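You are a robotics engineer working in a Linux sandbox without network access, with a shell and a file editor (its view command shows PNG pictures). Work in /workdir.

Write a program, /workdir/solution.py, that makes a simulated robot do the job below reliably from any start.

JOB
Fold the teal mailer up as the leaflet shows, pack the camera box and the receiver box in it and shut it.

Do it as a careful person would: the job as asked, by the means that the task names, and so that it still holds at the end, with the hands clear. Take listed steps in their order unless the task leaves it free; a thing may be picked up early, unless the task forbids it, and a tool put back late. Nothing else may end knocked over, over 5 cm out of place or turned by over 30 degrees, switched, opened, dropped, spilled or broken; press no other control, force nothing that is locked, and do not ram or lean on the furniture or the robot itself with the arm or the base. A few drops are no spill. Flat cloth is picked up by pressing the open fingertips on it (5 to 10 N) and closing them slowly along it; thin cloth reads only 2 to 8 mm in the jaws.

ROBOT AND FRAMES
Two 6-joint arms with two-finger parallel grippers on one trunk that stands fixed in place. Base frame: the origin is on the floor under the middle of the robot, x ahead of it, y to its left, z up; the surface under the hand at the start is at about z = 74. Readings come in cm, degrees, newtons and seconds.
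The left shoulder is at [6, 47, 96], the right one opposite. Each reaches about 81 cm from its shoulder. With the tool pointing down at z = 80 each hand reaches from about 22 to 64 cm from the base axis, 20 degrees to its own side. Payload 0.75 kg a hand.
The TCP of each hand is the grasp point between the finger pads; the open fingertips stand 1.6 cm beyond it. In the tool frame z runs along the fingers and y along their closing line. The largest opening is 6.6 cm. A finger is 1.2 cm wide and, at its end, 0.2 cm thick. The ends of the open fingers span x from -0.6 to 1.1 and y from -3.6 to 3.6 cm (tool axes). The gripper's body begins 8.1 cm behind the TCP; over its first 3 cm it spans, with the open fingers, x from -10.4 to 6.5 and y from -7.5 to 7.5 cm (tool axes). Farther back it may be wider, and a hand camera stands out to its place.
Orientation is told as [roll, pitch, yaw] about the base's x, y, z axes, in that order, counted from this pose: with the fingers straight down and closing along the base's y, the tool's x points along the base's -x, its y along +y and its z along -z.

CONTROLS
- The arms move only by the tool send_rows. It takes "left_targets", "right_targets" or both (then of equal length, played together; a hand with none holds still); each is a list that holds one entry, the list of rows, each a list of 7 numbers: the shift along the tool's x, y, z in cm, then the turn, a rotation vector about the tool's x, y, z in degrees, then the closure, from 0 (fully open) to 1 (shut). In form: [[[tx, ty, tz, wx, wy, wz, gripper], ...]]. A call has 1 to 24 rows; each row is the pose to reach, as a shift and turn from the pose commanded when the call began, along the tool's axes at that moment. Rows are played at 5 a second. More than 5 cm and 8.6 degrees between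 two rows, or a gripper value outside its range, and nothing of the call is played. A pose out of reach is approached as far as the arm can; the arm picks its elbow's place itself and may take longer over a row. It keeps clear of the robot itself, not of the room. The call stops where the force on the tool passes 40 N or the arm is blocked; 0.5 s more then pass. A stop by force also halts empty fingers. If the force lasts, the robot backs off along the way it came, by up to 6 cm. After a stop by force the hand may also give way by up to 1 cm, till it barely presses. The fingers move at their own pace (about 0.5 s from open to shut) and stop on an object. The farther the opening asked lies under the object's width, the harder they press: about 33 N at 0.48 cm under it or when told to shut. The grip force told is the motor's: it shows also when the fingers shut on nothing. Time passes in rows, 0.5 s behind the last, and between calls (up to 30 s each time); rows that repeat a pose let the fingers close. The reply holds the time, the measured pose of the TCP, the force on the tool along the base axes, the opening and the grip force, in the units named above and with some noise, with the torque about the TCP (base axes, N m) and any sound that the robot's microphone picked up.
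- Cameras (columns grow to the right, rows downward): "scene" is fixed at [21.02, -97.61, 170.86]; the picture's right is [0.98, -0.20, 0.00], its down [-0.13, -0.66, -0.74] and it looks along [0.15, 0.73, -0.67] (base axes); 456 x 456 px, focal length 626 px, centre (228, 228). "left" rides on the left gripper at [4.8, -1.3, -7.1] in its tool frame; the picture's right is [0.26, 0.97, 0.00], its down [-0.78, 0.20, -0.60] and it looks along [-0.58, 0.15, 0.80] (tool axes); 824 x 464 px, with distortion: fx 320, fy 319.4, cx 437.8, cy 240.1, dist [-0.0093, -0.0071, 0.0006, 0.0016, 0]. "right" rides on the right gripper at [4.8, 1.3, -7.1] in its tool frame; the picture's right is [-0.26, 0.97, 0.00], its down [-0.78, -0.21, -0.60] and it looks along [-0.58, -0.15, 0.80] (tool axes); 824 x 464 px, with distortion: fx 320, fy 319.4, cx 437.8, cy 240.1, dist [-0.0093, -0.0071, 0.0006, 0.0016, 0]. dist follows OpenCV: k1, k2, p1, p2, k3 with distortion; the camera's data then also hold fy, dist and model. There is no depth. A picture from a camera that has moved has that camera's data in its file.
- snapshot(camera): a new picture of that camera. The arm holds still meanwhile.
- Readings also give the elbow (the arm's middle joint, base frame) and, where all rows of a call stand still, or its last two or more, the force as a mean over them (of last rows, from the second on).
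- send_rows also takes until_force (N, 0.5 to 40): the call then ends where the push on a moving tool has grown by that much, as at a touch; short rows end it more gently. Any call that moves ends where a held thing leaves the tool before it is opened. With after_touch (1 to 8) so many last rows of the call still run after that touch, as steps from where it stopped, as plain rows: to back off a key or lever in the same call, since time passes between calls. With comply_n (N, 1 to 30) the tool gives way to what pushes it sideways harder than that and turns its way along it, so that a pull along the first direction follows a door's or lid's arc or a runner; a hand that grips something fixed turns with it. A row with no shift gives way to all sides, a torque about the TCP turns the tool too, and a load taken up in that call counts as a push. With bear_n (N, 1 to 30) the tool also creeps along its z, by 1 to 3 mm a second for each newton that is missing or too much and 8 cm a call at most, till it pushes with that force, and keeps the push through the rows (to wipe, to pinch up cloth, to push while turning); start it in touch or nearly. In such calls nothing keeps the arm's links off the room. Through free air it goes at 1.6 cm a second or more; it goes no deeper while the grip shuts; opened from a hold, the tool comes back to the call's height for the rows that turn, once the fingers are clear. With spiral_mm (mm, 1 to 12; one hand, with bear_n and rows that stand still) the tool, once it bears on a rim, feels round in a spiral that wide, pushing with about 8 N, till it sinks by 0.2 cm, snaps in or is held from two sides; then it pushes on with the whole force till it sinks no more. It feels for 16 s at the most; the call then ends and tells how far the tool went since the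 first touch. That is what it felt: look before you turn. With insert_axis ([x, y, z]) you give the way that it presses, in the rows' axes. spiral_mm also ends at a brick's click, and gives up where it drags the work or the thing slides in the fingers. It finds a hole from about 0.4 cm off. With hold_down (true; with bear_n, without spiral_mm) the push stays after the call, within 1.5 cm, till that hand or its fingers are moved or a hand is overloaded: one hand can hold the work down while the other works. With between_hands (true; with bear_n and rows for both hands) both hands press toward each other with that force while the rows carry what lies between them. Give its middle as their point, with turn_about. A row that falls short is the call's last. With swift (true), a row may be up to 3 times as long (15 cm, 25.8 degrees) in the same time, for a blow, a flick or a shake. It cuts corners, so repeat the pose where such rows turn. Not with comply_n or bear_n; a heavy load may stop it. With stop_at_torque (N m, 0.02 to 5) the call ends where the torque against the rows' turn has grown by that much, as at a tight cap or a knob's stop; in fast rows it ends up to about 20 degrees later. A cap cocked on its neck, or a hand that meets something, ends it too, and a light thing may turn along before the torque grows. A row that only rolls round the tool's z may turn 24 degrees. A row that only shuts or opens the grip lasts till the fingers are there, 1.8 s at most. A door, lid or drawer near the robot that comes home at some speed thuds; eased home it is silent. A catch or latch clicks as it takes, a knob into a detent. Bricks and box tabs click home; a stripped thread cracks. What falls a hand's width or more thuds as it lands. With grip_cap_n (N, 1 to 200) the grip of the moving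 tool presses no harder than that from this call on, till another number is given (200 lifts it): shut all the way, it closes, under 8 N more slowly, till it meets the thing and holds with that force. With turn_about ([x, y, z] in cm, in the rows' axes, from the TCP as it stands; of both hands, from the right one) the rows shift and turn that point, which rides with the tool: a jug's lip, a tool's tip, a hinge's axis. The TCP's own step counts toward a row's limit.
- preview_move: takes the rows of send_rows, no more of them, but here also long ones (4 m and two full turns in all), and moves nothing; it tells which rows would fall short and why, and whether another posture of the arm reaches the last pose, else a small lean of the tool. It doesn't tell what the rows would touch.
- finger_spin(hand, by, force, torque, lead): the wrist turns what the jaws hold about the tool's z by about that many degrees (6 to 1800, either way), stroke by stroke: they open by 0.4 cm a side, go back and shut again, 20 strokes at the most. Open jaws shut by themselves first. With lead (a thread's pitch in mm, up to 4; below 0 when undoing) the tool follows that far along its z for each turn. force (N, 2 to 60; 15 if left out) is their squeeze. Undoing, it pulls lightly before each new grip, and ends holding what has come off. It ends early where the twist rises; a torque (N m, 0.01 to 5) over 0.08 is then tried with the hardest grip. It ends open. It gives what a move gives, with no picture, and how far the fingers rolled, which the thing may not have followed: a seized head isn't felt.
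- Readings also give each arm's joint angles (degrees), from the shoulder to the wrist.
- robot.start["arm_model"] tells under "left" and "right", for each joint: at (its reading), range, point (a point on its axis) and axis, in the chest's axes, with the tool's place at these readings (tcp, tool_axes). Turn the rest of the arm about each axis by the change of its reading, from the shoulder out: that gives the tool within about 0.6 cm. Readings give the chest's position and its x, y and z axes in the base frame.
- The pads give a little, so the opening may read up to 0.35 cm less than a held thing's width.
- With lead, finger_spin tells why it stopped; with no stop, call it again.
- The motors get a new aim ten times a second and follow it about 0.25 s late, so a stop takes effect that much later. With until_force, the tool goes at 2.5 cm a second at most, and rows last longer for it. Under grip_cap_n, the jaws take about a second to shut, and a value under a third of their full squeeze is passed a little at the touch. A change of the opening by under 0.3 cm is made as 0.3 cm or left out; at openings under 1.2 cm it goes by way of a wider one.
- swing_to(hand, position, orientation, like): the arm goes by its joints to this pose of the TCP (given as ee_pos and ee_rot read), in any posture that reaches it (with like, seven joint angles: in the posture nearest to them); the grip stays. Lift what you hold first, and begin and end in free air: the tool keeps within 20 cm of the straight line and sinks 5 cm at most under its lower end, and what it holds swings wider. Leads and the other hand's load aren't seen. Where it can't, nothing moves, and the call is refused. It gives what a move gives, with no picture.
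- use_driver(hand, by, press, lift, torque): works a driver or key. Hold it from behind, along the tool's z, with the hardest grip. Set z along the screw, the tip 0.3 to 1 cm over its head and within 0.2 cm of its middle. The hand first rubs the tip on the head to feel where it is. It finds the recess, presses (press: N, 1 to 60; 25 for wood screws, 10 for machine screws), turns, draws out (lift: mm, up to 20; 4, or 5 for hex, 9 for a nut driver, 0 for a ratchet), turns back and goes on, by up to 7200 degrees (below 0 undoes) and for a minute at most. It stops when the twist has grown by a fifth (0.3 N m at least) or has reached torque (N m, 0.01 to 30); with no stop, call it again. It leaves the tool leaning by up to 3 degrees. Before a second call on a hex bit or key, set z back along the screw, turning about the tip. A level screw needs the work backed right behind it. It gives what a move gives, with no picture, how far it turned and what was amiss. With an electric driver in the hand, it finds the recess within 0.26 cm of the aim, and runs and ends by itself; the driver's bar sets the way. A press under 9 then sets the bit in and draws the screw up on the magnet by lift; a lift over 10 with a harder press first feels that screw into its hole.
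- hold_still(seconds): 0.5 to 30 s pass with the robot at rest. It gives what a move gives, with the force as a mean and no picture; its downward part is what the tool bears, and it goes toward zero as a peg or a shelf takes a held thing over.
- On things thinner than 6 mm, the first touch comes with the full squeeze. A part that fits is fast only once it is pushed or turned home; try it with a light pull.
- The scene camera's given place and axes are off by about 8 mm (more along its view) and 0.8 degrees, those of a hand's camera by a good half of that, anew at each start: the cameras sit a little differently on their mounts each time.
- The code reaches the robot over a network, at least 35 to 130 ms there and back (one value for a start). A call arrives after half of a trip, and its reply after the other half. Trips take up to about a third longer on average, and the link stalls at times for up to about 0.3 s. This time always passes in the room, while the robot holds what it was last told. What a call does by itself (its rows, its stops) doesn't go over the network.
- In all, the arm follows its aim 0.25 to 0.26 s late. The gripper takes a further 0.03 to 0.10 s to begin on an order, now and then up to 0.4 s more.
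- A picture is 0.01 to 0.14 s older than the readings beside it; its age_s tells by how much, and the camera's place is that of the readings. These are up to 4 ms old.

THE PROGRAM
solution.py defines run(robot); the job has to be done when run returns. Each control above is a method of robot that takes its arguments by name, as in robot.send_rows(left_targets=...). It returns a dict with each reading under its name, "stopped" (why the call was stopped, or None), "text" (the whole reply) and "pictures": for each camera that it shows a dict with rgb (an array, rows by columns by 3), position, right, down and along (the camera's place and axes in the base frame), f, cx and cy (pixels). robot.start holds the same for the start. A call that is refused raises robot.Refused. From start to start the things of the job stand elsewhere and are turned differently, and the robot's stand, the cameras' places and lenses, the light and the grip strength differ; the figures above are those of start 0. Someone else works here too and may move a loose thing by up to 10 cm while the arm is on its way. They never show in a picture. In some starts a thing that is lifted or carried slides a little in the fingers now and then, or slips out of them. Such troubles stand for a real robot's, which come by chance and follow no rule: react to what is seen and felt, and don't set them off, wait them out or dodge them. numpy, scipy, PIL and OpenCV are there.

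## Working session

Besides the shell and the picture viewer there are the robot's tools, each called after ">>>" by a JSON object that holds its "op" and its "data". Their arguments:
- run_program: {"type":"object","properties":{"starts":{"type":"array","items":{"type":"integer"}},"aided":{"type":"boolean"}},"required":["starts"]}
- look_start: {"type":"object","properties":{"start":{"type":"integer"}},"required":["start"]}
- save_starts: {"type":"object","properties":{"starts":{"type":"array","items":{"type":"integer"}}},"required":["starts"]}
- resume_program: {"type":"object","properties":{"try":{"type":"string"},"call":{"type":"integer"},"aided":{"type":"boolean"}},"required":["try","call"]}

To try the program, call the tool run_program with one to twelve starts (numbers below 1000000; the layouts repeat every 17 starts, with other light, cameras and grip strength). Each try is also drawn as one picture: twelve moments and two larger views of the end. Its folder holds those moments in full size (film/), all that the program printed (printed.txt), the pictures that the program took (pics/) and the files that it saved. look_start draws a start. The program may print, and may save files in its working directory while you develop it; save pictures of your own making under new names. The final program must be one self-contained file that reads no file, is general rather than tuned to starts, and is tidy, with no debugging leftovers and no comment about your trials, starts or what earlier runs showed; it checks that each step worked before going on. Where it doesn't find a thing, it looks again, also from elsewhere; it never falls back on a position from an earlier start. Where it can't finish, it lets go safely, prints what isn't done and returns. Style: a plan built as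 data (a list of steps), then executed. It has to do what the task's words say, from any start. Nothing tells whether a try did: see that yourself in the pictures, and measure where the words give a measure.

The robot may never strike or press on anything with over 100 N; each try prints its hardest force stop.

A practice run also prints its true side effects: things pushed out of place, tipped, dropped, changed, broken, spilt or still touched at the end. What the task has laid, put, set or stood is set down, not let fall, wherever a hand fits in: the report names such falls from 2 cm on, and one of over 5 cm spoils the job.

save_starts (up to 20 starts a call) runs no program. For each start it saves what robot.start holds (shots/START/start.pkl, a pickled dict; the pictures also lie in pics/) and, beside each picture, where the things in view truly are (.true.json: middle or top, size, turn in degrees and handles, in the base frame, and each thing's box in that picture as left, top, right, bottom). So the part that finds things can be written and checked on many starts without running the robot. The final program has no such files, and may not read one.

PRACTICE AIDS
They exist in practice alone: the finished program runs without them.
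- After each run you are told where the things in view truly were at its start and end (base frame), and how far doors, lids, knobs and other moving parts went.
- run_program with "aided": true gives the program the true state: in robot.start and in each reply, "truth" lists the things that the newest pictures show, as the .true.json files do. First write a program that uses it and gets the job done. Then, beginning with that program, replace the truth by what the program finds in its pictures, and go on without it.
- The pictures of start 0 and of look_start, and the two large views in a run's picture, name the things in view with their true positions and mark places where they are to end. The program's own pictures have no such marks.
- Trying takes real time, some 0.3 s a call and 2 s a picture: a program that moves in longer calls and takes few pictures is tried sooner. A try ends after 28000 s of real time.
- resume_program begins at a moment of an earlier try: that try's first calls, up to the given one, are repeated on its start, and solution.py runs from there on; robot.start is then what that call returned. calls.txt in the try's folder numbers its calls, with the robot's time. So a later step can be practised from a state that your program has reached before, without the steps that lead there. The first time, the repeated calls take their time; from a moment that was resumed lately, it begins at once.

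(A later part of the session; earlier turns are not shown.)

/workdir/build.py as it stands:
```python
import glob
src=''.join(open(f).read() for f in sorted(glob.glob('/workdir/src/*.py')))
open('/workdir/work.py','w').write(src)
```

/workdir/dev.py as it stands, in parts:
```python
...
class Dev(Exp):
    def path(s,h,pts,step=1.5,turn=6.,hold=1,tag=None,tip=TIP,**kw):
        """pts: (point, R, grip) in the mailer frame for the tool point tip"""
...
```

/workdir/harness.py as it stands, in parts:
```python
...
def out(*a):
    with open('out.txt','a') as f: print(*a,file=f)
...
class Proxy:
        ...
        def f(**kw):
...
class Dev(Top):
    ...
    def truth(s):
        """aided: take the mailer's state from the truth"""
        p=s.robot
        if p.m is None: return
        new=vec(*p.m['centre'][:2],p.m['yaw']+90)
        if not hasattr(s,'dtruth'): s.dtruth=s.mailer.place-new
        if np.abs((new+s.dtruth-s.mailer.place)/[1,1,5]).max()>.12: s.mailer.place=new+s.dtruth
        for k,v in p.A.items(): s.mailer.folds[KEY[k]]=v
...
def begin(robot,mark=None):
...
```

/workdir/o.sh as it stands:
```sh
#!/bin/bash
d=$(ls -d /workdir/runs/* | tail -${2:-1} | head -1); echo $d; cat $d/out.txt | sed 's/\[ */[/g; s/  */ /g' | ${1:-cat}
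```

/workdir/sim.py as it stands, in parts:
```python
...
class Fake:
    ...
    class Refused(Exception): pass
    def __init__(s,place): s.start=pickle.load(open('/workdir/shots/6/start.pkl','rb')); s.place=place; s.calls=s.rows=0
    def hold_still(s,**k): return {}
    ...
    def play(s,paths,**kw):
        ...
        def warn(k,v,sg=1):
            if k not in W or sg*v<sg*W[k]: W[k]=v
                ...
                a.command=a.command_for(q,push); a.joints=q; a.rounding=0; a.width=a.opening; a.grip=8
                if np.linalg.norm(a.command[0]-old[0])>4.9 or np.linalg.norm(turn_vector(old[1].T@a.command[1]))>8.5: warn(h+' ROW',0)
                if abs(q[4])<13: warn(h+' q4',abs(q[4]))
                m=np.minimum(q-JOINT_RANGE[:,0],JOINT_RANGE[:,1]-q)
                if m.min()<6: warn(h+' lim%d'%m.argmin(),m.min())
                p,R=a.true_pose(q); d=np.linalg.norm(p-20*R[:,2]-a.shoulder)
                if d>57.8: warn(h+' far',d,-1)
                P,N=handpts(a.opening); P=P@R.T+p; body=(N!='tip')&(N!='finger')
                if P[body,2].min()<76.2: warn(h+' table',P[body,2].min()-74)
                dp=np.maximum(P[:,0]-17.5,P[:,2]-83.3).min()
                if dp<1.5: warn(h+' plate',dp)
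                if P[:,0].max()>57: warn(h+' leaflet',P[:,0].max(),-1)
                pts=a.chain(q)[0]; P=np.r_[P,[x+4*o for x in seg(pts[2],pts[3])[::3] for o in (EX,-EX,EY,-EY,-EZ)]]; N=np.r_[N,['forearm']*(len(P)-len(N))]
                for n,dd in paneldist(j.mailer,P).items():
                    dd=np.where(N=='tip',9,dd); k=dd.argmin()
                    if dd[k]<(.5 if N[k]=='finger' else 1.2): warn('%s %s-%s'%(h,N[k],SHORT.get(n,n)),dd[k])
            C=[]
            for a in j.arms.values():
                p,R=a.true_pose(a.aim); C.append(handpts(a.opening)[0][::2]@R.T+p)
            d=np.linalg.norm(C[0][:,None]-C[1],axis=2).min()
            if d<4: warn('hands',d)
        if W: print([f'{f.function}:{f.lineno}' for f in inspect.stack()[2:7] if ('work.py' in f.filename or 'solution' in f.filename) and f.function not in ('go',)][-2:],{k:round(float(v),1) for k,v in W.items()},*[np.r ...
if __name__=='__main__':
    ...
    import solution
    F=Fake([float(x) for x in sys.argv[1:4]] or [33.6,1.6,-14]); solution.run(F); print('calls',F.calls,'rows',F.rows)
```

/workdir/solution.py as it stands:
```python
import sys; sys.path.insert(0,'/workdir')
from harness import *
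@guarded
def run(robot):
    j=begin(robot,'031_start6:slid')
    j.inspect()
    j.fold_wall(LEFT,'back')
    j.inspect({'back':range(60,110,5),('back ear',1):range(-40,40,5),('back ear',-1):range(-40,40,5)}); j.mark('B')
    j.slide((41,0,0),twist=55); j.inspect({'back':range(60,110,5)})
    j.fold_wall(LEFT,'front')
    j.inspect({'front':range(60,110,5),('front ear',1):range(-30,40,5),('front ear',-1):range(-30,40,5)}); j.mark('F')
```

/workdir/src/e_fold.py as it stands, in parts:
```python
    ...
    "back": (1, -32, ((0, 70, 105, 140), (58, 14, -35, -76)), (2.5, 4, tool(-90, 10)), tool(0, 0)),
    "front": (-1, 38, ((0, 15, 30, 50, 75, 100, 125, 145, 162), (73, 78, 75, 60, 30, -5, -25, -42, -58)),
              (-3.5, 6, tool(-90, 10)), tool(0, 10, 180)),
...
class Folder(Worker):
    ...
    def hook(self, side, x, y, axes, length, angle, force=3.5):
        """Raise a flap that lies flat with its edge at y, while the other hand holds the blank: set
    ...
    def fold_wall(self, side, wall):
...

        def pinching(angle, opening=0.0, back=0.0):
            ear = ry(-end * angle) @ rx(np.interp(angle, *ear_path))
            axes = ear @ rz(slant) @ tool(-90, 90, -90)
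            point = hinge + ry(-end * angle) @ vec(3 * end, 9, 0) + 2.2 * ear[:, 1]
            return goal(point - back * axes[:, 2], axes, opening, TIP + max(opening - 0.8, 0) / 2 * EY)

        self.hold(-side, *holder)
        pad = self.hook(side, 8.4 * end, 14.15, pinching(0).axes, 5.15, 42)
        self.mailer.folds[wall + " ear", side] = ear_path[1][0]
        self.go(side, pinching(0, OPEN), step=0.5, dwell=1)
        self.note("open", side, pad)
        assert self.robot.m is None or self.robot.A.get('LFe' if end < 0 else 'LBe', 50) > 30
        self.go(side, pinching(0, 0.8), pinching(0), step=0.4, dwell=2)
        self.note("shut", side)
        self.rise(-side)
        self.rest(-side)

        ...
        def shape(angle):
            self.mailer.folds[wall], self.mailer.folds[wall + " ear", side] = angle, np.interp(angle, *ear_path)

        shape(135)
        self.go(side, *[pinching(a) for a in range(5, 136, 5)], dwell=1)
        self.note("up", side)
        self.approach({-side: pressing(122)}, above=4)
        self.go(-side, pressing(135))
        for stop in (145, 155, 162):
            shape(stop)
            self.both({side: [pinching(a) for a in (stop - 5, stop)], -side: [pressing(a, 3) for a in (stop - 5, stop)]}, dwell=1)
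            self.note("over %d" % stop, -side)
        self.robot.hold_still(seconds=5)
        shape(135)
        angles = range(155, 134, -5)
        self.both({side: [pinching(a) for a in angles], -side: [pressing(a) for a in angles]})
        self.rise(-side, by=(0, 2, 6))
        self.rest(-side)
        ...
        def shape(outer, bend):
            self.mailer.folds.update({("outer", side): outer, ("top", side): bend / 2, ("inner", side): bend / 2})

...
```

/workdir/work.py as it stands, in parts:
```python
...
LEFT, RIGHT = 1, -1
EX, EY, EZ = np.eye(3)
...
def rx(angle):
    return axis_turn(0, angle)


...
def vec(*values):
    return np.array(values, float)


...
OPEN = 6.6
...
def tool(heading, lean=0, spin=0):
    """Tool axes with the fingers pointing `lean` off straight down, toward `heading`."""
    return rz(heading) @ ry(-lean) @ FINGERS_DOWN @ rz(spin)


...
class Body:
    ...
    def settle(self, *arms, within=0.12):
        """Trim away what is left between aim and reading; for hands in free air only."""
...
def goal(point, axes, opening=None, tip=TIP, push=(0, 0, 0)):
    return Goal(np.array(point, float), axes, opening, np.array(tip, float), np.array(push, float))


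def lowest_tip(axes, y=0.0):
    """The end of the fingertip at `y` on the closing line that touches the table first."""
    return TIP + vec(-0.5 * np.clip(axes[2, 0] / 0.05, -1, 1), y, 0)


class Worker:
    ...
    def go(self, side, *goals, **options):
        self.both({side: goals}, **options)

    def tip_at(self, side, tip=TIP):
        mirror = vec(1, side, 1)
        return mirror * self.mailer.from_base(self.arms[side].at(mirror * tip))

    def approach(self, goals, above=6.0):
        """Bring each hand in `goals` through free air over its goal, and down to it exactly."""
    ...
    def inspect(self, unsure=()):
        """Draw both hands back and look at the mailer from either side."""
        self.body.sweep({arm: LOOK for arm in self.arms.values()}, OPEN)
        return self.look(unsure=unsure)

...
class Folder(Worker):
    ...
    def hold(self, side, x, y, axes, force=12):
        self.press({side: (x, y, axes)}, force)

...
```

```bash
cd /workdir && python3 - <<'E'
import re
s=open('src/e_fold.py').read()
s=s.replace('''(73, 78, 75, 60, 30, -5, -25, -42, -58))''','''(73, 78, 75, 60, 30, -5, -25, -42, -50))''')
s=s.replace('''        pad = self.hook(side, 8.4 * end, 14.15, pinching(0).axes, 5.15, 42)
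''','''        pad = self.hook(side, 8.4 * end, 14.15, pinching(0).axes if end < 0 else tool(-90, 20, -90), 5.15, 42)
''')
s=s.replace("for stop in (145, 155, 162):\n            shape(stop)","for stop in (145, 155, 160):\n            shape(stop)")
open('src/e_fold.py','w').write(s)
E
python3 build.py && python3 sim.py
```

```text
['fold_wall:810', 'run:7'] {'hands': 3.9} [41 30 94 20 45 22]
['fold_wall:810', 'run:7'] {'hands': 3.0} [41 37 95 24 38 17]
['fold_wall:810', 'run:7'] {'hands': 3.1} [41 38 95 25 37 16]
['fold_wall:810', 'run:7'] {'hands': 3.0} [41 39 94 24 37 17]
['fold_wall:810', 'run:7'] {'hands': 2.8} [41 38 94 24 37 18]
['fold_wall:810', 'run:7'] {'hands': 2.4} [41 37 94 23 39 19]
['fold_wall:810', 'run:7'] {'hands': 2.1} [42 36 92 21 41 22]
['fold_wall:810', 'run:7'] {'hands': 2.0} [42 36 92 21 41 22]
['fold_wall:812', 'run:7'] {'hands': 2.4, 'l leaflet': 57.4} [35 59 57 39 82  9]
['fold_wall:815', 'run:7'] {'l leaflet': 57.5} [32 58 62 39 80  4]
['fold_wall:828', 'run:7'] {'l leaflet': 57.2, 'l table': 2.0} [  44   38   90   23   52 -143]
['fold_wall:830', 'run:7'] {'hands': 3.8} [55 41 79  1 58 60]
['fold_wall:831', 'run:7'] {'hands': 3.9} [56 41 80  1 57 61]
['fold_wall:834', 'run:7'] {'hands': 2.7} [  49   34   94   12   44 -137] [57 41 81  1 56 61]
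['fold_wall:834', 'run:7'] {'hands': 3.0} [  53   31  102    1   32 -127] [57 42 82  1 55 62]
['fold_wall:834', 'run:7'] {'hands': 2.8} [  55   30  106   -7   26 -118] [57 42 82  1 54 62]
['fold_wall:839', 'run:7'] {'l mount-Lid': 1.1, 'l mount-T': 0.4, 'l finger-LBe': 0.4, 'r finger-Lid': 0.1, 'r cam-Rw': 0.9, 'hands': 2.7} [  44   38   90   23   52 -143] [56 41 80  1 57 61]
['fold_wall:840', 'run:7'] {'hands': 3.9} [55 32 83  1 62 60]
['fold_wall:843', 'run:7'] {'l rail-Lid': -0.0, 'l finger-LBe': 0.4, 'l wrist-Lw': 0.0, 'l rail-Lw': -0.1, 'l finger-Lw': -0.1, 'l mount-Lw': 1.1, 'l table': 2.0} [  29   42  108   86   53 -133]
['fold_wall:845', 'run:7'] {'l table': 2.0} [  20   34  113   77   58 -130]
['slide:778', 'run:9'] {'l mount-Lid': 1.1} [ 56  33 105  -2  41   1] [ 57  31 108   1  39   3]
['fold_wall:828', 'run:10'] {'l finger-LFe': 0.4, 'l table': 1.3} [ 34  35 109  68  41 117]
['fold_wall:834', 'run:10'] {'l cam-Lw': 0.8} [ 33  43  90  45  59 163] [  55   46   75   -9   52 -118]
['fold_wall:839', 'run:10'] {'l finger-LFe': 0.4} [ 34  35 109  68  41 117] [  56   43   77   -9   53 -117]
['fold_wall:843', 'run:10'] {'l table': 1.3} [ 31  38 109  73  48  33]
calls 63 rows 618
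```

>>> {"op": "resume_program", "data": {"try": "031_start6", "call": 54, "aided": true}}

```text
start 6: the program ran to its end; ended at 116 s after 21 calls; force stops 0; side effects: parcel is still touched; picture: runs/058_start6/film.png
truly, at the start (base frame, cm): teal mailer middle [33.6, 1.6, 74.1], turned -104.0 degrees; camera box middle [30.4, 32.8, 75.0], turned 107.0 degrees; teal mailer inside top [34.0, 1.5, 74.3], turned -104.0 degrees; receiver box middle [32.2, -37.0, 74.9], turned 0.0 degrees; teal mailer right wall top middle [29.7, -13.9, 74.1], turned to 0.0 degrees (shut 90.0, open 0.0); teal mailer right outer wall middle [30.5, -10.5, 74.1], turned to -0.0 degrees (shut 90.0, open 0.0); teal mailer right inner wall middle [28.8, -17.2, 74.1], turned to 0.0 degrees (shut 90.0, open 0.0); teal mailer right back ear middle [39.2, -11.7, 74.1], turned to 0.0 degrees (shut 90.0, open 0.0); teal mailer right front ear middle [22.4, -7.4, 74.1], turned to -0.0 degrees (shut 90.0, open 0.0); teal mailer left outer wall middle [36.7, 13.7, 74.1], turned to -0.0 degrees (shut 90.0, open 0.0); teal mailer left front ear middle [28.0, 14.9, 74.1], turned to -0.0 degrees (shut 90.0, open 0.0); teal mailer left wall top middle [37.5, 17.1, 74.1], turned to 0.0 degrees (shut 90.0, open 0.0); teal mailer right lid wing middle [48.0, -12.9, 74.1], turned to 0.0 degrees (shut 90.0, open 0.0); teal mailer back wall middle [42.1, -0.6, 74.1], turned to -0.0 degrees (shut 90.0, open 0.0); teal mailer left inner wall middle [38.4, 20.4, 74.1], turned to 0.0 degrees (shut 90.0, open 0.0); teal mailer front wall middle [25.1, 3.8, 74.1], turned to 0.0 degrees (shut 90.0, open 0.0)
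truly, at the end (base frame, cm): teal mailer middle [31.3, -0.1, 74.1], turned -93.0 degrees; camera box middle [30.4, 32.8, 75.0], turned 107.0 degrees; teal mailer inside top [31.7, -0.1, 74.3], turned -93.0 degrees; receiver box middle [32.2, -37.0, 74.9], turned 0.0 degrees; teal mailer left back ear middle [40.6, 10.9, 74.2], turned to 0.0 degrees (shut 90.0, open 0.0); teal mailer back wall middle [40.1, -0.6, 74.1], turned to 0.0 degrees (shut 90.0, open 0.0); teal mailer left lid wing middle [49.3, 9.4, 74.2], turned to 0.0 degrees (shut 90.0, open 0.0); teal mailer right outer wall middle [30.6, -12.6, 74.2], turned to 0.0 degrees (shut 90.0, open 0.0); teal mailer right back ear middle [39.3, -12.1, 74.2], turned to 0.1 degrees (shut 90.0, open 0.0); teal mailer left outer wall middle [32.0, 12.4, 74.2], turned to 0.0 degrees (shut 90.0, open 0.0); teal mailer front wall middle [22.6, 0.4, 74.2], turned to 0.1 degrees (shut 90.0, open 0.0); teal mailer lid middle [48.7, -1.1, 74.2], turned to -0.0 degrees (shut 90.0, open 0.0); teal mailer right wall top middle [30.4, -16.1, 74.2], turned to 0.5 degrees (shut 90.0, open 0.0); teal mailer left wall top middle [32.2, 15.8, 74.2], turned to 0.6 degrees (shut 90.0, open 0.0); teal mailer right front ear middle [22.0, -11.1, 74.2], turned to 0.1 degrees (shut 90.0, open 0.0); teal mailer left inner wall middle [32.4, 19.3, 74.2], turned to -0.0 degrees (shut 90.0, open 0.0)
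truly, parts that move: teal mailer right wall top turns from 90 (shut) to 0 (open) degrees: 0 at the start, 0 to 0.5 on the way, 0.5 at the end; teal mailer right outer wall turns from 90 (shut) to 0 (open) degrees: -0 at the start, -0 to -0 on the way, 0 at the end; teal mailer right inner wall turns from 90 (shut) to 0 (open) degrees: 0 at the start, 0 to 0 on the way, -0 at the end; teal mailer right back ear turns from 90 (shut) to 0 (open) degrees: 0 at the start, 0 to 0.1 on the way, 0.1 at the end; teal mailer right front ear turns from 90 (shut) to 0 (open) degrees: -0 at the start, -0 to 0.1 on the way, 0.1 at the end; teal mailer left outer wall turns from 90 (shut) to 0 (open) degrees: -0 at the start, -0 to -0 on the way, 0 at the end; teal mailer left front ear turns from 90 (shut) to 0 (open) degrees: -0 at the start, -0 to 0.1 on the way, 0.1 at the end; teal mailer left wall top turns from 90 (shut) to 0 (open) degrees: 0 at the start, 0 to 0.6 on the way, 0.6 at the end
```

```bash
cd /workdir && ./o.sh
```

```text
/workdir/runs/058_start6
58 look [30.8 -0.2 -3.2] d [-0.5 -0.1 -0.2] n 338 0.2s
69 down l tip[8.5 14.6 0.2] e[0.1 -0. 0.1] F[0 1 8] w6.54/0 M=(31.3,-0.1,74.1,-3.0,0)
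70 at l tip[8.2 14.1 0.2] e[-0.3 -0.1 0.1] F[-4 6 2] w6.61/1 
71 arc l tip[8.2 14. 0.3] e[-0.2 -0.1 -0.2] F[3 1 -6] w6.61/0 LBe=2
72 arc l tip[7.6 13.1 1.7] e[-0.9 -0.7 -0.1] F[2 -1 -5] w6.58/0 LBe=0
73 arc l tip[7.7 12.7 3.1] e[-0.8 -0.3 -0.3] F[1 0 -6] w6.58/0 
74 arc l tip[7.7 12.7 3.3] e[-0.7 -0.2 -0.3] F[0 -1 -5] w6.58/0 
75 open l tip[8.6 10.7 1.9] e[-0.1 0.2 0. ] F[-9 6 2] w6.58/0 
EXC AssertionError() [('run', 7), ('fold_wall', 814)]
```

```bash
cd /workdir && cat > solution.py <<'E'
import sys; sys.path.insert(0,'/workdir')
from harness import *
def trial(j,side,x,y,axes,length,force,prof,down,key,angle=12):
    pad = lowest_tip(axes, np.sign(axes[1, 1]) * OPEN / 2)
    edge = vec(x, y, 0.2 * abs(axes[2, 1]))
    at=lambda p,push=(0,0,0): goal(p,axes,OPEN,pad,push)
    start = edge + 0.5 * EY
    j.go(side,at(start+EZ),dwell=1); j.body.settle(j.arms[side])
    j.go(side, at(start), at(start, -down * EZ), step=0.4, dwell=1)
    z=edge[2] = j.tip_at(side, pad)[2]
    j.go(side, at(edge, -(down-1) * EZ - force * EY), at(edge, -force * EY), step=0.15, dwell=2)
    p1=j.tip_at(side,pad)
    S={'slow':np.r_[0.05:0.3:0.05, 0.3:0.7:0.1, 0.7:1.3:0.25],'fast':np.r_[0.3:1.3:0.3],'one':np.r_[1.2]}[prof]
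    arc = [at(edge + length * (rx(a) @ EY - EY), -force * rx(a) @ EY) for a in np.degrees(S / length)]
    j.go(side,*arc,dwell=1)
    p2=j.tip_at(side,pad); m=j.robot.m
    out(key,'F',force,prof,'down',down,'z0 %.2f'%z,np.round(p1,2),np.round(p2,2),'ANG',j.robot.A.get(key) if m else 0,m and (m['centre'][:2],m['yaw']))
    j.go(side,at(edge+vec(0,1.2,1.2)))
    j.truth()
@guarded
def run(robot):
    j=begin(robot,'031_start6:slid')
    j.inspect(); j.truth()
    j.hold(RIGHT,8.4,3,tool(-90,10))
    axes=tool(-90,20,-90)
    j.approach({LEFT:goal((8.4,14.65,1.2),axes,OPEN,lowest_tip(axes,np.sign(axes[1,1])*OPEN/2))})
    for lean in (20,35):
      for force in (3.5,6,9):
        for prof in ('slow','fast','one'):
            trial(j,LEFT,8.4,14.15,tool(-90,lean,-90),5.15,force,prof,3,'LBe')
E
python3 sim.py
```

```text
['approach:671', 'run:26'] {'hands': 2.4} [41 30 94 20 45 23]
['approach:673', 'run:26'] {'hands': 1.4} [41 37 95 24 38 18]
['trial:8', 'run:30'] {'hands': 1.4} [41 37 95 24 38 17]
['trial:9', 'run:30'] {'hands': 1.6} [41 38 95 25 37 16]
['trial:11', 'run:30'] {'hands': 1.4} [41 39 94 24 37 17]
['trial:15', 'run:30'] {'hands': 0.8} [41 37 94 23 38 19]
['trial:18', 'run:30'] {'hands': 2.0} [40 36 96 24 38 16]
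['trial:8', 'run:30'] {'hands': 1.4} [41 37 95 24 38 17]
['trial:9', 'run:30'] {'hands': 1.6} [41 38 95 25 37 16]
['trial:11', 'run:30'] {'hands': 1.4} [41 39 94 24 37 17]
['trial:15', 'run:30'] {'hands': 0.8} [41 37 94 23 38 19]
['trial:18', 'run:30'] {'hands': 2.0} [40 36 96 24 38 16]
['trial:8', 'run:30'] {'hands': 1.4} [41 37 95 24 38 17]
['trial:9', 'run:30'] {'hands': 1.6} [41 38 95 25 37 16]
['trial:11', 'run:30'] {'hands': 1.4} [41 39 94 24 37 17]
['trial:15', 'run:30'] {'hands': 0.8} [41 37 94 23 38 19]
['trial:18', 'run:30'] {'hands': 2.0} [40 36 96 24 38 16]
['trial:8', 'run:30'] {'hands': 1.4} [41 37 95 24 38 17]
['trial:9', 'run:30'] {'hands': 1.6} [41 38 95 25 37 16]
['trial:11', 'run:30'] {'hands': 1.4} [41 39 94 24 37 17]
['trial:15', 'run:30'] {'hands': 0.8} [41 37 94 23 38 19]
['trial:18', 'run:30'] {'hands': 1.4} [40 36 96 24 38 16]
['trial:8', 'run:30'] {'hands': 1.4} [41 37 95 24 38 17]
['trial:9', 'run:30'] {'hands': 1.6} [41 38 95 25 37 16]
['trial:11', 'run:30'] {'hands': 1.4} [41 39 94 24 37 17]
['trial:15', 'run:30'] {'hands': 0.8} [41 37 94 23 38 19]
['trial:18', 'run:30'] {'hands': 1.4} [40 36 96 24 38 16]
['trial:8', 'run:30'] {'hands': 1.4} [41 37 95 24 38 17]
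['trial:9', 'run:30'] {'hands': 1.6} [41 38 95 25 37 16]
['trial:11', 'run:30'] {'hands': 1.4} [41 39 94 24 37 17]
['trial:15', 'run:30'] {'hands': 0.8} [41 37 94 23 38 19]
['trial:18', 'run:30'] {'hands': 1.4} [40 36 96 24 38 16]
['trial:8', 'run:30'] {'hands': 1.4} [41 37 95 24 38 17]
['trial:9', 'run:30'] {'hands': 1.6} [41 38 95 25 37 16]
['trial:11', 'run:30'] {'hands': 1.4} [41 39 94 24 37 17]
['trial:15', 'run:30'] {'hands': 0.8} [41 37 94 23 38 19]
['trial:18', 'run:30'] {'hands': 1.2} [40 36 96 24 38 16]
['trial:8', 'run:30'] {'hands': 1.4} [41 37 95 24 38 17]
['trial:9', 'run:30'] {'hands': 1.6} [41 38 95 25 37 16]
['trial:11', 'run:30'] {'hands': 1.4} [41 39 94 24 37 17]
['trial:15', 'run:30'] {'hands': 0.8} [41 37 94 23 38 19]
['trial:18', 'run:30'] {'hands': 1.2} [40 36 96 24 38 16]
['trial:8', 'run:30'] {'hands': 1.4} [41 37 95 24 38 17]
['trial:9', 'run:30'] {'hands': 1.6} [41 38 95 25 37 16]
['trial:11', 'run:30'] {'hands': 1.4} [41 39 94 24 37 17]
['trial:15', 'run:30'] {'hands': 0.8} [41 37 94 23 38 19]
['trial:18', 'run:30'] {'hands': 1.2} [40 36 96 24 38 16]
['trial:8', 'run:30'] {'hands': 2.8} [ 35  35 103  55  35 -15]
calls 96 rows 445
```

>>> {"op": "resume_program", "data": {"try": "031_start6", "call": 54, "aided": true}}

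```text
start 6: the program ran to its end; ended at 253 s after 124 calls; force stops 0; side effects: parcel back is still touched; picture: runs/059_start6/film.png
truly, at the start (base frame, cm): teal mailer middle [33.6, 1.6, 74.1], turned -104.0 degrees; camera box middle [30.4, 32.8, 75.0], turned 107.0 degrees; teal mailer inside top [34.0, 1.5, 74.3], turned -104.0 degrees; receiver box middle [32.2, -37.0, 74.9], turned 0.0 degrees; teal mailer right wall top middle [29.7, -13.9, 74.1], turned to 0.0 degrees (shut 90.0, open 0.0); teal mailer right outer wall middle [30.5, -10.5, 74.1], turned to -0.0 degrees (shut 90.0, open 0.0); teal mailer right inner wall middle [28.8, -17.2, 74.1], turned to 0.0 degrees (shut 90.0, open 0.0); teal mailer right back ear middle [39.2, -11.7, 74.1], turned to 0.0 degrees (shut 90.0, open 0.0); teal mailer right front ear middle [22.4, -7.4, 74.1], turned to -0.0 degrees (shut 90.0, open 0.0); teal mailer left outer wall middle [36.7, 13.7, 74.1], turned to -0.0 degrees (shut 90.0, open 0.0); teal mailer left front ear middle [28.0, 14.9, 74.1], turned to -0.0 degrees (shut 90.0, open 0.0); teal mailer left wall top middle [37.5, 17.1, 74.1], turned to 0.0 degrees (shut 90.0, open 0.0); teal mailer right lid wing middle [48.0, -12.9, 74.1], turned to 0.0 degrees (shut 90.0, open 0.0); teal mailer back wall middle [42.1, -0.6, 74.1], turned to -0.0 degrees (shut 90.0, open 0.0); teal mailer left inner wall middle [38.4, 20.4, 74.1], turned to 0.0 degrees (shut 90.0, open 0.0); teal mailer front wall middle [25.1, 3.8, 74.1], turned to 0.0 degrees (shut 90.0, open 0.0)
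truly, at the end (base frame, cm): teal mailer middle [31.4, -0.3, 74.2], turned -93.0 degrees; camera box middle [30.4, 32.8, 75.0], turned 107.0 degrees; teal mailer inside top [31.8, -0.3, 74.3], turned -93.0 degrees; receiver box middle [32.2, -37.0, 74.9], turned 0.0 degrees; teal mailer back wall middle [40.2, -0.8, 74.1], turned to 0.0 degrees (shut 90.0, open 0.0); teal mailer left back ear middle [40.7, 10.7, 74.2], turned to 0.3 degrees (shut 90.0, open 0.0); teal mailer right back ear middle [39.4, -12.3, 74.2], turned to 0.1 degrees (shut 90.0, open 0.0); teal mailer lid middle [48.8, -1.3, 74.1], turned to 0.0 degrees (shut 90.0, open 0.0); teal mailer left outer wall middle [32.1, 12.2, 74.2], turned to 0.0 degrees (shut 90.0, open 0.0); teal mailer left wall top middle [32.3, 15.6, 74.2], turned to 0.5 degrees (shut 90.0, open 0.0); teal mailer left lid wing middle [49.4, 9.2, 74.2], turned to 0.1 degrees (shut 90.0, open 0.0); teal mailer left inner wall middle [32.5, 19.1, 74.2], turned to -0.0 degrees (shut 90.0, open 0.0); teal mailer right lid wing middle [48.2, -11.8, 74.2], turned to 0.2 degrees (shut 90.0, open 0.0); teal mailer right outer wall middle [30.7, -12.8, 74.2], turned to 0.0 degrees (shut 90.0, open 0.0); teal mailer right wall top middle [30.5, -16.3, 74.2], turned to 0.4 degrees (shut 90.0, open 0.0); teal mailer tuck flap middle [57.1, -1.8, 74.2], turned to -0.0 degrees (shut 90.0, open 0.0)
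truly, parts that move: teal mailer right wall top turns from 90 (shut) to 0 (open) degrees: 0 at the start, 0 to 0.5 on the way, 0.4 at the end; teal mailer right outer wall turns from 90 (shut) to 0 (open) degrees: -0 at the start, -0 to 0.1 on the way, 0 at the end; teal mailer right inner wall turns from 90 (shut) to 0 (open) degrees: 0 at the start, 0 to 0 on the way, -0 at the end; teal mailer right back ear turns from 90 (shut) to 0 (open) degrees: 0 at the start, 0 to 0.1 on the way, 0.1 at the end; teal mailer right front ear turns from 90 (shut) to 0 (open) degrees: -0 at the start, -0 to 0.1 on the way, 0.1 at the end; teal mailer left outer wall turns from 90 (shut) to 0 (open) degrees: -0 at the start, -0 to 0.1 on the way, 0 at the end; teal mailer left front ear turns from 90 (shut) to 0 (open) degrees: -0 at the start, -0 to 0.1 on the way, 0 at the end; teal mailer left wall top turns from 90 (shut) to 0 (open) degrees: 0 at the start, 0 to 0.6 on the way, 0.5 at the end
```

```bash
cd /workdir && ./o.sh
```

```text
/workdir/runs/059_start6
58 look [30.8 -0.2 -3.2] d [-0.5 -0.1 -0.2] n 338 0.2s
LBe F 3.5 slow down 3 z0 0.15 [8.19 14.01 0.2 ] [7.6 13.26 1.32] ANG 0.4 ([31.3, -0.1], -93.0)
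LBe F 3.5 fast down 3 z0 0.11 [8.33 14.02 0.18] [8.32 13.97 1.1 ] ANG 10.2 ([31.3, -0.1], -93.0)
LBe F 3.5 one down 3 z0 0.14 [8.06 14.01 0.18] [7.96 13.97 1.04] ANG 9.0 ([31.3, -0.1], -93.0)
LBe F 6 slow down 3 z0 0.15 [8.02 13.97 0.28] [8.1 13.92 1.15] ANG 10.4 ([31.3, -0.2], -93.0)
LBe F 6 fast down 3 z0 0.14 [8.08 13.98 0.24] [8.07 13.95 0.89] ANG 8.0 ([31.3, -0.2], -93.0)
LBe F 6 one down 3 z0 0.14 [8.2 13.96 0.19] [7.46 13.14 1.24] ANG 0.1 ([31.3, -0.2], -93.0)
LBe F 9 slow down 3 z0 0.13 [8.2 13.94 0.2 ] [8.21 13.84 1.19] ANG 10.9 ([31.3, -0.2], -93.0)
LBe F 9 fast down 3 z0 0.15 [7.86 13.88 0.24] [7.89 13.82 0.96] ANG 8.5 ([31.3, -0.2], -93.0)
LBe F 9 one down 3 z0 0.13 [8.02 13.87 0.2 ] [8.04 13.85 1.07] ANG 9.7 ([31.3, -0.2], -93.0)
LBe F 3.5 slow down 3 z0 0.19 [8.14 13.92 0.31] [7.73 13.34 1.25] ANG 0.0 ([31.3, -0.2], -93.0)
LBe F 3.5 fast down 3 z0 0.21 [8.13 13.89 0.26] [7.64 13.32 1.27] ANG 0.1 ([31.3, -0.2], -93.0)
LBe F 3.5 one down 3 z0 0.18 [8.24 13.94 0.23] [7.74 13.17 1.55] ANG 0.4 ([31.3, -0.2], -93.0)
LBe F 6 slow down 3 z0 0.19 [8.04 13.86 0.24] [7.26 12.68 1.47] ANG 0.1 ([31.3, -0.3], -93.0)
LBe F 6 fast down 3 z0 0.19 [8.41 14.13 0.25] [7.16 12.6 1.28] ANG 0.9 ([31.3, -0.3], -93.0)
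LBe F 6 one down 3 z0 0.19 [8.14 14.12 0.23] [8.12 14.02 1.37] ANG 13.2 ([31.3, -0.3], -93.0)
LBe F 9 slow down 3 z0 0.18 [8.18 14.04 0.24] [8.23 13.98 1. ] ANG 8.6 ([31.4, -0.3], -93.0)
LBe F 9 fast down 3 z0 0.19 [8.12 14.01 0.23] [8.13 13.95 1.06] ANG 9.2 ([31.4, -0.3], -93.0)
LBe F 9 one down 3 z0 0.21 [8.2 13.99 0.25] [6.59 11.91 1.49] ANG 0.3 ([31.4, -0.3], -93.0)
```

```bash
cd /workdir && python3 - <<'E'
s=open('sim.py').read()
s=s.replace("""        if W: print([f'{f.function}:{f.lineno}' for f in inspect.stack()[2:7] if ('work.py' in f.filename or 'solution' in f.filename) and f.function not in ('go',)][-2:],{k:round(float(v),1) for k,v in W.items()},*[np.round(a.aim).astype(int) for a in paths])""",
"""        if W:
            w=' '.join([f'{f.function}:{f.lineno}' for f in inspect.stack()[2:8] if ('work.py' in f.filename or 'solution' in f.filename) and f.function not in ('go','both','move','approach','sweep')][:3])
            D=s.W.setdefault(w,{})
            for k,v in W.items(): D[k]=round(float(v if k not in D else (max if k.split()[-1] in ('jump','far','leaflet') else min)(v,D[k])),1)""")
s=s.replace("s.calls=s.rows=0","s.calls=s.rows=0; s.W={}")
s=s.replace("solution.run(F); print(","solution.run(F); [print(k,str(v).replace(\"'\",'')) for k,v in F.W.items()]; print(")
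s=s.replace("if d<4: warn('hands',d)","if d<2.6: warn('hands',d)").replace("if P[:,0].max()>57:","if P[:,0].max()>58:").replace("if P[body,2].min()<76.2:","if P[body,2].min()<75.5:")
open('sim.py','w').write(s)
s=open('solution.py').read()
s=s[:s.index("    j.hold(RIGHT")]+'''    j.hold(RIGHT,8.4,0,tool(-90,10))
    axes=tool(-90,12,-90)
    j.approach({LEFT:goal((8.4,14.65,1.2),axes,OPEN,lowest_tip(axes,np.sign(axes[1,1])*OPEN/2))})
    for x in (8.4,7.6,9.2):
      for lean in (7,13,19):
        for force,prof in ((4,'fast'),(7,'fast'),(7,'slow')):
            trial(j,LEFT,x,14.15,tool(-90,lean,-90),5.15,force,prof,3,'LBe')
'''
s=s.replace("out(key,'F',force,prof,'down',down,'z0 %.2f'%z,np.round(p1,2),np.round(p2,2),'ANG',j.robot.A.get(key) if m else 0,m and (m['centre'][:2],m['yaw']))",
"out(key,'lean %.0f'%np.degrees(np.arccos(-axes[2,2])),'F',force,prof,'z0 %.2f'%z,np.round(p1,2),'%.1f'%p2[2],'ANG',j.robot.A.get(key) if m else 0)")
open('solution.py','w').write(s)
E
python3 sim.py
```

```text
run:26 {hands: 0.2}
trial:8 run:30 {hands: 0.2}
trial:9 run:30 {hands: 0.2}
trial:11 run:30 {hands: 0.2}
trial:15 run:30 {hands: 0.1}
trial:18 run:30 {hands: 0.3}
calls 141 rows 675
```

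>>> {"op": "resume_program", "data": {"try": "031_start6", "call": 54, "aided": true}}

```text
start 6: the program ran to its end; ended at 102 s after 11 calls; force stops 1, the hardest at 40 N; side effects: parcel back is still touched; picture: runs/060_start6/film.png
truly, at the start (base frame, cm): teal mailer middle [33.6, 1.6, 74.1], turned -104.0 degrees; camera box middle [30.4, 32.8, 75.0], turned 107.0 degrees; teal mailer inside top [34.0, 1.5, 74.3], turned -104.0 degrees; receiver box middle [32.2, -37.0, 74.9], turned 0.0 degrees; teal mailer right wall top middle [29.7, -13.9, 74.1], turned to 0.0 degrees (shut 90.0, open 0.0); teal mailer right outer wall middle [30.5, -10.5, 74.1], turned to -0.0 degrees (shut 90.0, open 0.0); teal mailer right inner wall middle [28.8, -17.2, 74.1], turned to 0.0 degrees (shut 90.0, open 0.0); teal mailer right back ear middle [39.2, -11.7, 74.1], turned to 0.0 degrees (shut 90.0, open 0.0); teal mailer right front ear middle [22.4, -7.4, 74.1], turned to -0.0 degrees (shut 90.0, open 0.0); teal mailer left outer wall middle [36.7, 13.7, 74.1], turned to -0.0 degrees (shut 90.0, open 0.0); teal mailer left front ear middle [28.0, 14.9, 74.1], turned to -0.0 degrees (shut 90.0, open 0.0); teal mailer left wall top middle [37.5, 17.1, 74.1], turned to 0.0 degrees (shut 90.0, open 0.0); teal mailer right lid wing middle [48.0, -12.9, 74.1], turned to 0.0 degrees (shut 90.0, open 0.0); teal mailer back wall middle [42.1, -0.6, 74.1], turned to -0.0 degrees (shut 90.0, open 0.0); teal mailer left inner wall middle [38.4, 20.4, 74.1], turned to 0.0 degrees (shut 90.0, open 0.0); teal mailer front wall middle [25.1, 3.8, 74.1], turned to 0.0 degrees (shut 90.0, open 0.0)
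truly, at the end (base frame, cm): teal mailer middle [31.3, -0.1, 74.2], turned -93.0 degrees; camera box middle [30.4, 32.8, 75.0], turned 107.0 degrees; teal mailer inside top [31.7, -0.2, 74.3], turned -93.0 degrees; receiver box middle [32.2, -37.0, 74.9], turned 0.0 degrees; teal mailer back wall middle [40.1, -0.6, 74.1], turned to -0.0 degrees (shut 90.0, open 0.0); teal mailer lid middle [48.8, -1.1, 74.2], turned to 0.1 degrees (shut 90.0, open 0.0); teal mailer left back ear middle [40.6, 10.9, 74.2], turned to 0.2 degrees (shut 90.0, open 0.0); teal mailer right back ear middle [39.4, -12.1, 74.2], turned to 0.1 degrees (shut 90.0, open 0.0); teal mailer left lid wing middle [49.4, 9.4, 74.2], turned to 0.2 degrees (shut 90.0, open 0.0); teal mailer right lid wing middle [48.2, -11.6, 74.2], turned to 0.2 degrees (shut 90.0, open 0.0); teal mailer left outer wall middle [32.0, 12.3, 74.2], turned to 0.0 degrees (shut 90.0, open 0.0); teal mailer right outer wall middle [30.7, -12.6, 74.2], turned to 0.0 degrees (shut 90.0, open 0.0); teal mailer left wall top middle [32.2, 15.8, 74.2], turned to 0.6 degrees (shut 90.0, open 0.0); teal mailer tuck flap middle [57.0, -1.5, 74.2], turned to 0.0 degrees (shut 90.0, open 0.0); teal mailer front wall middle [22.6, 0.3, 74.2], turned to 0.1 degrees (shut 90.0, open 0.0); teal mailer left inner wall middle [32.4, 19.2, 74.2], turned to -0.0 degrees (shut 90.0, open 0.0)
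truly, parts that move: teal mailer right wall top turns from 90 (shut) to 0 (open) degrees: 0 at the start, 0 to 0.5 on the way, 0.5 at the end; teal mailer right outer wall turns from 90 (shut) to 0 (open) degrees: -0 at the start, -0 to -0 on the way, 0 at the end; teal mailer right inner wall turns from 90 (shut) to 0 (open) degrees: 0 at the start, 0 to 0 on the way, -0 at the end; teal mailer right back ear turns from 90 (shut) to 0 (open) degrees: 0 at the start, 0 to 0.1 on the way, 0.1 at the end; teal mailer right front ear turns from 90 (shut) to 0 (open) degrees: -0 at the start, -0 to 0.1 on the way, 0.1 at the end; teal mailer left outer wall turns from 90 (shut) to 0 (open) degrees: -0 at the start, -0 to -0 on the way, 0 at the end; teal mailer left front ear turns from 90 (shut) to 0 (open) degrees: -0 at the start, -0 to 0.1 on the way, 0.1 at the end; teal mailer left wall top turns from 90 (shut) to 0 (open) degrees: 0 at the start, 0 to 0.6 on the way, 0.6 at the end
```

```bash
cd /workdir && ./o.sh
```

```text
/workdir/runs/060_start6
58 look [30.8 -0.2 -3.2] d [-0.5 -0.1 -0.2] n 338 0.2s
 NOTE 65 stopped in row 9 (left hand) : the force on the tool passed its limit at 40 N (the readings are from after the stop); the commanded
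 STOP 65 stopped in row 9 (left hand): the force on the tool passed its limit at 40 N (the readings are from after the stop); the commanded pose is now the measured one
EXC Trouble('a move was cut short: stopped in row 9 (left hand): the force on the tool passed its limit at 40 N (the readings are from after the stop); the commanded pose is now the measured one') [('run', 26), ('approach', 671), ('sweep', 272), ('play', 236)]
```

```bash
cd /workdir && for o in "8.4,6,tool(-90,10)" "8.4,4,tool(-90,10,-90)" "8.4,5,tool(-90,15,-90)"; do sed -i "s/j.hold(RIGHT,.*/j.hold(RIGHT,$o)/" solution.py; echo $o; python3 sim.py; done
```

```text
8.4,6,tool(-90,10)
trial:8 run:30 {hands: 2.3}
trial:9 run:30 {hands: 2.4}
trial:11 run:30 {hands: 2.4}
trial:15 run:30 {hands: 1.6}
trial:18 run:30 {hands: 2.2}
calls 141 rows 674
8.4,4,tool(-90,10,-90)
calls 141 rows 674
8.4,5,tool(-90,15,-90)
calls 141 rows 674
```

>>> {"op": "resume_program", "data": {"try": "031_start6", "call": 54, "aided": true}}

```text
start 6: the program ran to its end; ended at 338 s after 188 calls; force stops 0; side effects: parcel back is still touched; picture: runs/061_start6/film.png
truly, at the start (base frame, cm): teal mailer middle [33.6, 1.6, 74.1], turned -104.0 degrees; camera box middle [30.4, 32.8, 75.0], turned 107.0 degrees; teal mailer inside top [34.0, 1.5, 74.3], turned -104.0 degrees; receiver box middle [32.2, -37.0, 74.9], turned 0.0 degrees; teal mailer right wall top middle [29.7, -13.9, 74.1], turned to 0.0 degrees (shut 90.0, open 0.0); teal mailer right outer wall middle [30.5, -10.5, 74.1], turned to -0.0 degrees (shut 90.0, open 0.0); teal mailer right inner wall middle [28.8, -17.2, 74.1], turned to 0.0 degrees (shut 90.0, open 0.0); teal mailer right back ear middle [39.2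, -11.7, 74.1], turned to 0.0 degrees (shut 90.0, open 0.0); teal mailer right front ear middle [22.4, -7.4, 74.1], turned to -0.0 degrees (shut 90.0, open 0.0); teal mailer left outer wall middle [36.7, 13.7, 74.1], turned to -0.0 degrees (shut 90.0, open 0.0); teal mailer left front ear middle [28.0, 14.9, 74.1], turned to -0.0 degrees (shut 90.0, open 0.0); teal mailer left wall top middle [37.5, 17.1, 74.1], turned to 0.0 degrees (shut 90.0, open 0.0); teal mailer right lid wing middle [48.0, -12.9, 74.1], turned to 0.0 degrees (shut 90.0, open 0.0); teal mailer back wall middle [42.1, -0.6, 74.1], turned to -0.0 degrees (shut 90.0, open 0.0); teal mailer left inner wall middle [38.4, 20.4, 74.1], turned to 0.0 degrees (shut 90.0, open 0.0); teal mailer front wall middle [25.1, 3.8, 74.1], turned to 0.0 degrees (shut 90.0, open 0.0)
truly, at the end (base frame, cm): teal mailer middle [31.3, -0.2, 74.2], turned -93.0 degrees; camera box middle [30.4, 32.8, 75.0], turned 107.0 degrees; teal mailer inside top [31.7, -0.3, 74.3], turned -93.0 degrees; receiver box middle [32.2, -37.0, 74.9], turned 0.0 degrees; teal mailer left back ear middle [40.6, 10.8, 74.2], turned to 0.0 degrees (shut 90.0, open 0.0); teal mailer back wall middle [40.1, -0.7, 74.1], turned to 0.0 degrees (shut 90.0, open 0.0); teal mailer right back ear middle [39.4, -12.2, 74.2], turned to 0.2 degrees (shut 90.0, open 0.0); teal mailer left lid wing middle [49.3, 9.4, 74.2], turned to 0.1 degrees (shut 90.0, open 0.0); teal mailer left outer wall middle [32.0, 12.2, 74.2], turned to -0.0 degrees (shut 90.0, open 0.0); teal mailer right lid wing middle [48.3, -11.6, 74.2], turned to 0.2 degrees (shut 90.0, open 0.0); teal mailer lid middle [48.8, -1.1, 74.1], turned to 0.0 degrees (shut 90.0, open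 0.0); teal mailer left wall top middle [32.1, 15.7, 74.2], turned to 0.4 degrees (shut 90.0, open 0.0); teal mailer right outer wall middle [30.7, -12.7, 74.2], turned to 0.0 degrees (shut 90.0, open 0.0); teal mailer left inner wall middle [32.3, 19.1, 74.2], turned to -0.0 degrees (shut 90.0, open 0.0); teal mailer right wall top middle [30.5, -16.2, 74.2], turned to 0.4 degrees (shut 90.0, open 0.0); teal mailer right inner wall middle [30.4, -19.6, 74.2], turned to -0.0 degrees (shut 90.0, open 0.0)
truly, parts that move: teal mailer right wall top turns from 90 (shut) to 0 (open) degrees: 0 at the start, 0 to 0.5 on the way, 0.4 at the end; teal mailer right outer wall turns from 90 (shut) to 0 (open) degrees: -0 at the start, -0 to -0 on the way, 0 at the end; teal mailer right inner wall turns from 90 (shut) to 0 (open) degrees: 0 at the start, 0 to 0 on the way, -0 at the end; teal mailer right back ear turns from 90 (shut) to 0 (open) degrees: 0 at the start, 0 to 0.2 on the way, 0.2 at the end; teal mailer right front ear turns from 90 (shut) to 0 (open) degrees: -0 at the start, -0 to 0.1 on the way, 0.1 at the end; teal mailer left outer wall turns from 90 (shut) to 0 (open) degrees: -0 at the start, -0 to 0.1 on the way, -0 at the end; teal mailer left front ear turns from 90 (shut) to 0 (open) degrees: -0 at the start, -0 to 0.1 on the way, 0.1 at the end; teal mailer left wall top turns from 90 (shut) to 0 (open) degrees: 0 at the start, 0 to 0.6 on the way, 0.4 at the end
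```

```bash
cd /workdir && ./o.sh
```

```text
/workdir/runs/061_start6
58 look [30.8 -0.2 -3.2] d [-0.5 -0.1 -0.2] n 338 0.2s
LBe lean 7 F 4 fast z0 0.10 [8.19 14.04 0.13] 1.0 ANG 9.4
LBe lean 7 F 7 fast z0 0.11 [7.86 14. 0.13] 0.8 ANG 7.7
LBe lean 7 F 7 slow z0 0.11 [8.19 14.01 0.16] 1.1 ANG 10.8
LBe lean 13 F 4 fast z0 0.13 [8.25 14.03 0.16] 1.1 ANG 10.2
LBe lean 13 F 7 fast z0 0.12 [7.95 13.99 0.17] 1.0 ANG 9.1
LBe lean 13 F 7 slow z0 0.13 [8.04 13.97 0.14] 1.1 ANG 10.1
LBe lean 19 F 4 fast z0 0.14 [8.12 14.02 0.19] 1.0 ANG 8.9
LBe lean 19 F 7 fast z0 0.12 [8.2 13.97 0.22] 1.2 ANG 10.5
LBe lean 19 F 7 slow z0 0.15 [8.13 13.95 0.25] 0.9 ANG 8.2
LBe lean 7 F 4 fast z0 0.10 [7.4 14.02 0.12] 1.1 ANG 10.6
LBe lean 7 F 7 fast z0 0.10 [7.4 13.98 0.16] 1.0 ANG 9.9
LBe lean 7 F 7 slow z0 0.11 [7.35 13.97 0.18] 1.0 ANG 9.9
LBe lean 13 F 4 fast z0 0.12 [7.45 13.99 0.15] 1.1 ANG 9.6
LBe lean 13 F 7 fast z0 0.11 [7.18 13.96 0.14] 1.0 ANG 8.8
LBe lean 13 F 7 slow z0 0.13 [7.13 13.96 0.19] 0.8 ANG 7.2
LBe lean 19 F 4 fast z0 0.15 [7.36 13.97 0.17] 1.1 ANG 10.7
LBe lean 19 F 7 fast z0 0.14 [7.32 13.94 0.16] 1.1 ANG 10.0
LBe lean 19 F 7 slow z0 0.16 [7.33 13.96 0.24] 1.1 ANG 9.8
LBe lean 7 F 4 fast z0 0.11 [9.06 14.01 0.14] 1.0 ANG 9.8
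LBe lean 7 F 7 fast z0 0.11 [8.86 13.94 0.12] 0.9 ANG 8.4
LBe lean 7 F 7 slow z0 0.11 [8.89 13.94 0.14] 0.9 ANG 8.1
LBe lean 13 F 4 fast z0 0.12 [8.85 13.98 0.13] 1.1 ANG 10.4
LBe lean 13 F 7 fast z0 0.11 [8.89 13.94 0.12] 1.2 ANG 10.7
LBe lean 13 F 7 slow z0 0.10 [9.02 13.94 0.15] 1.1 ANG 10.1
LBe lean 19 F 4 fast z0 0.13 [9.15 14.22 0.16] 1.1 ANG 10.5
LBe lean 19 F 7 fast z0 0.14 [8.94 14.19 0.16] 0.9 ANG 8.5
LBe lean 19 F 7 slow z0 0.13 [9. 14.16 0.19] 1.0 ANG 9.7
```

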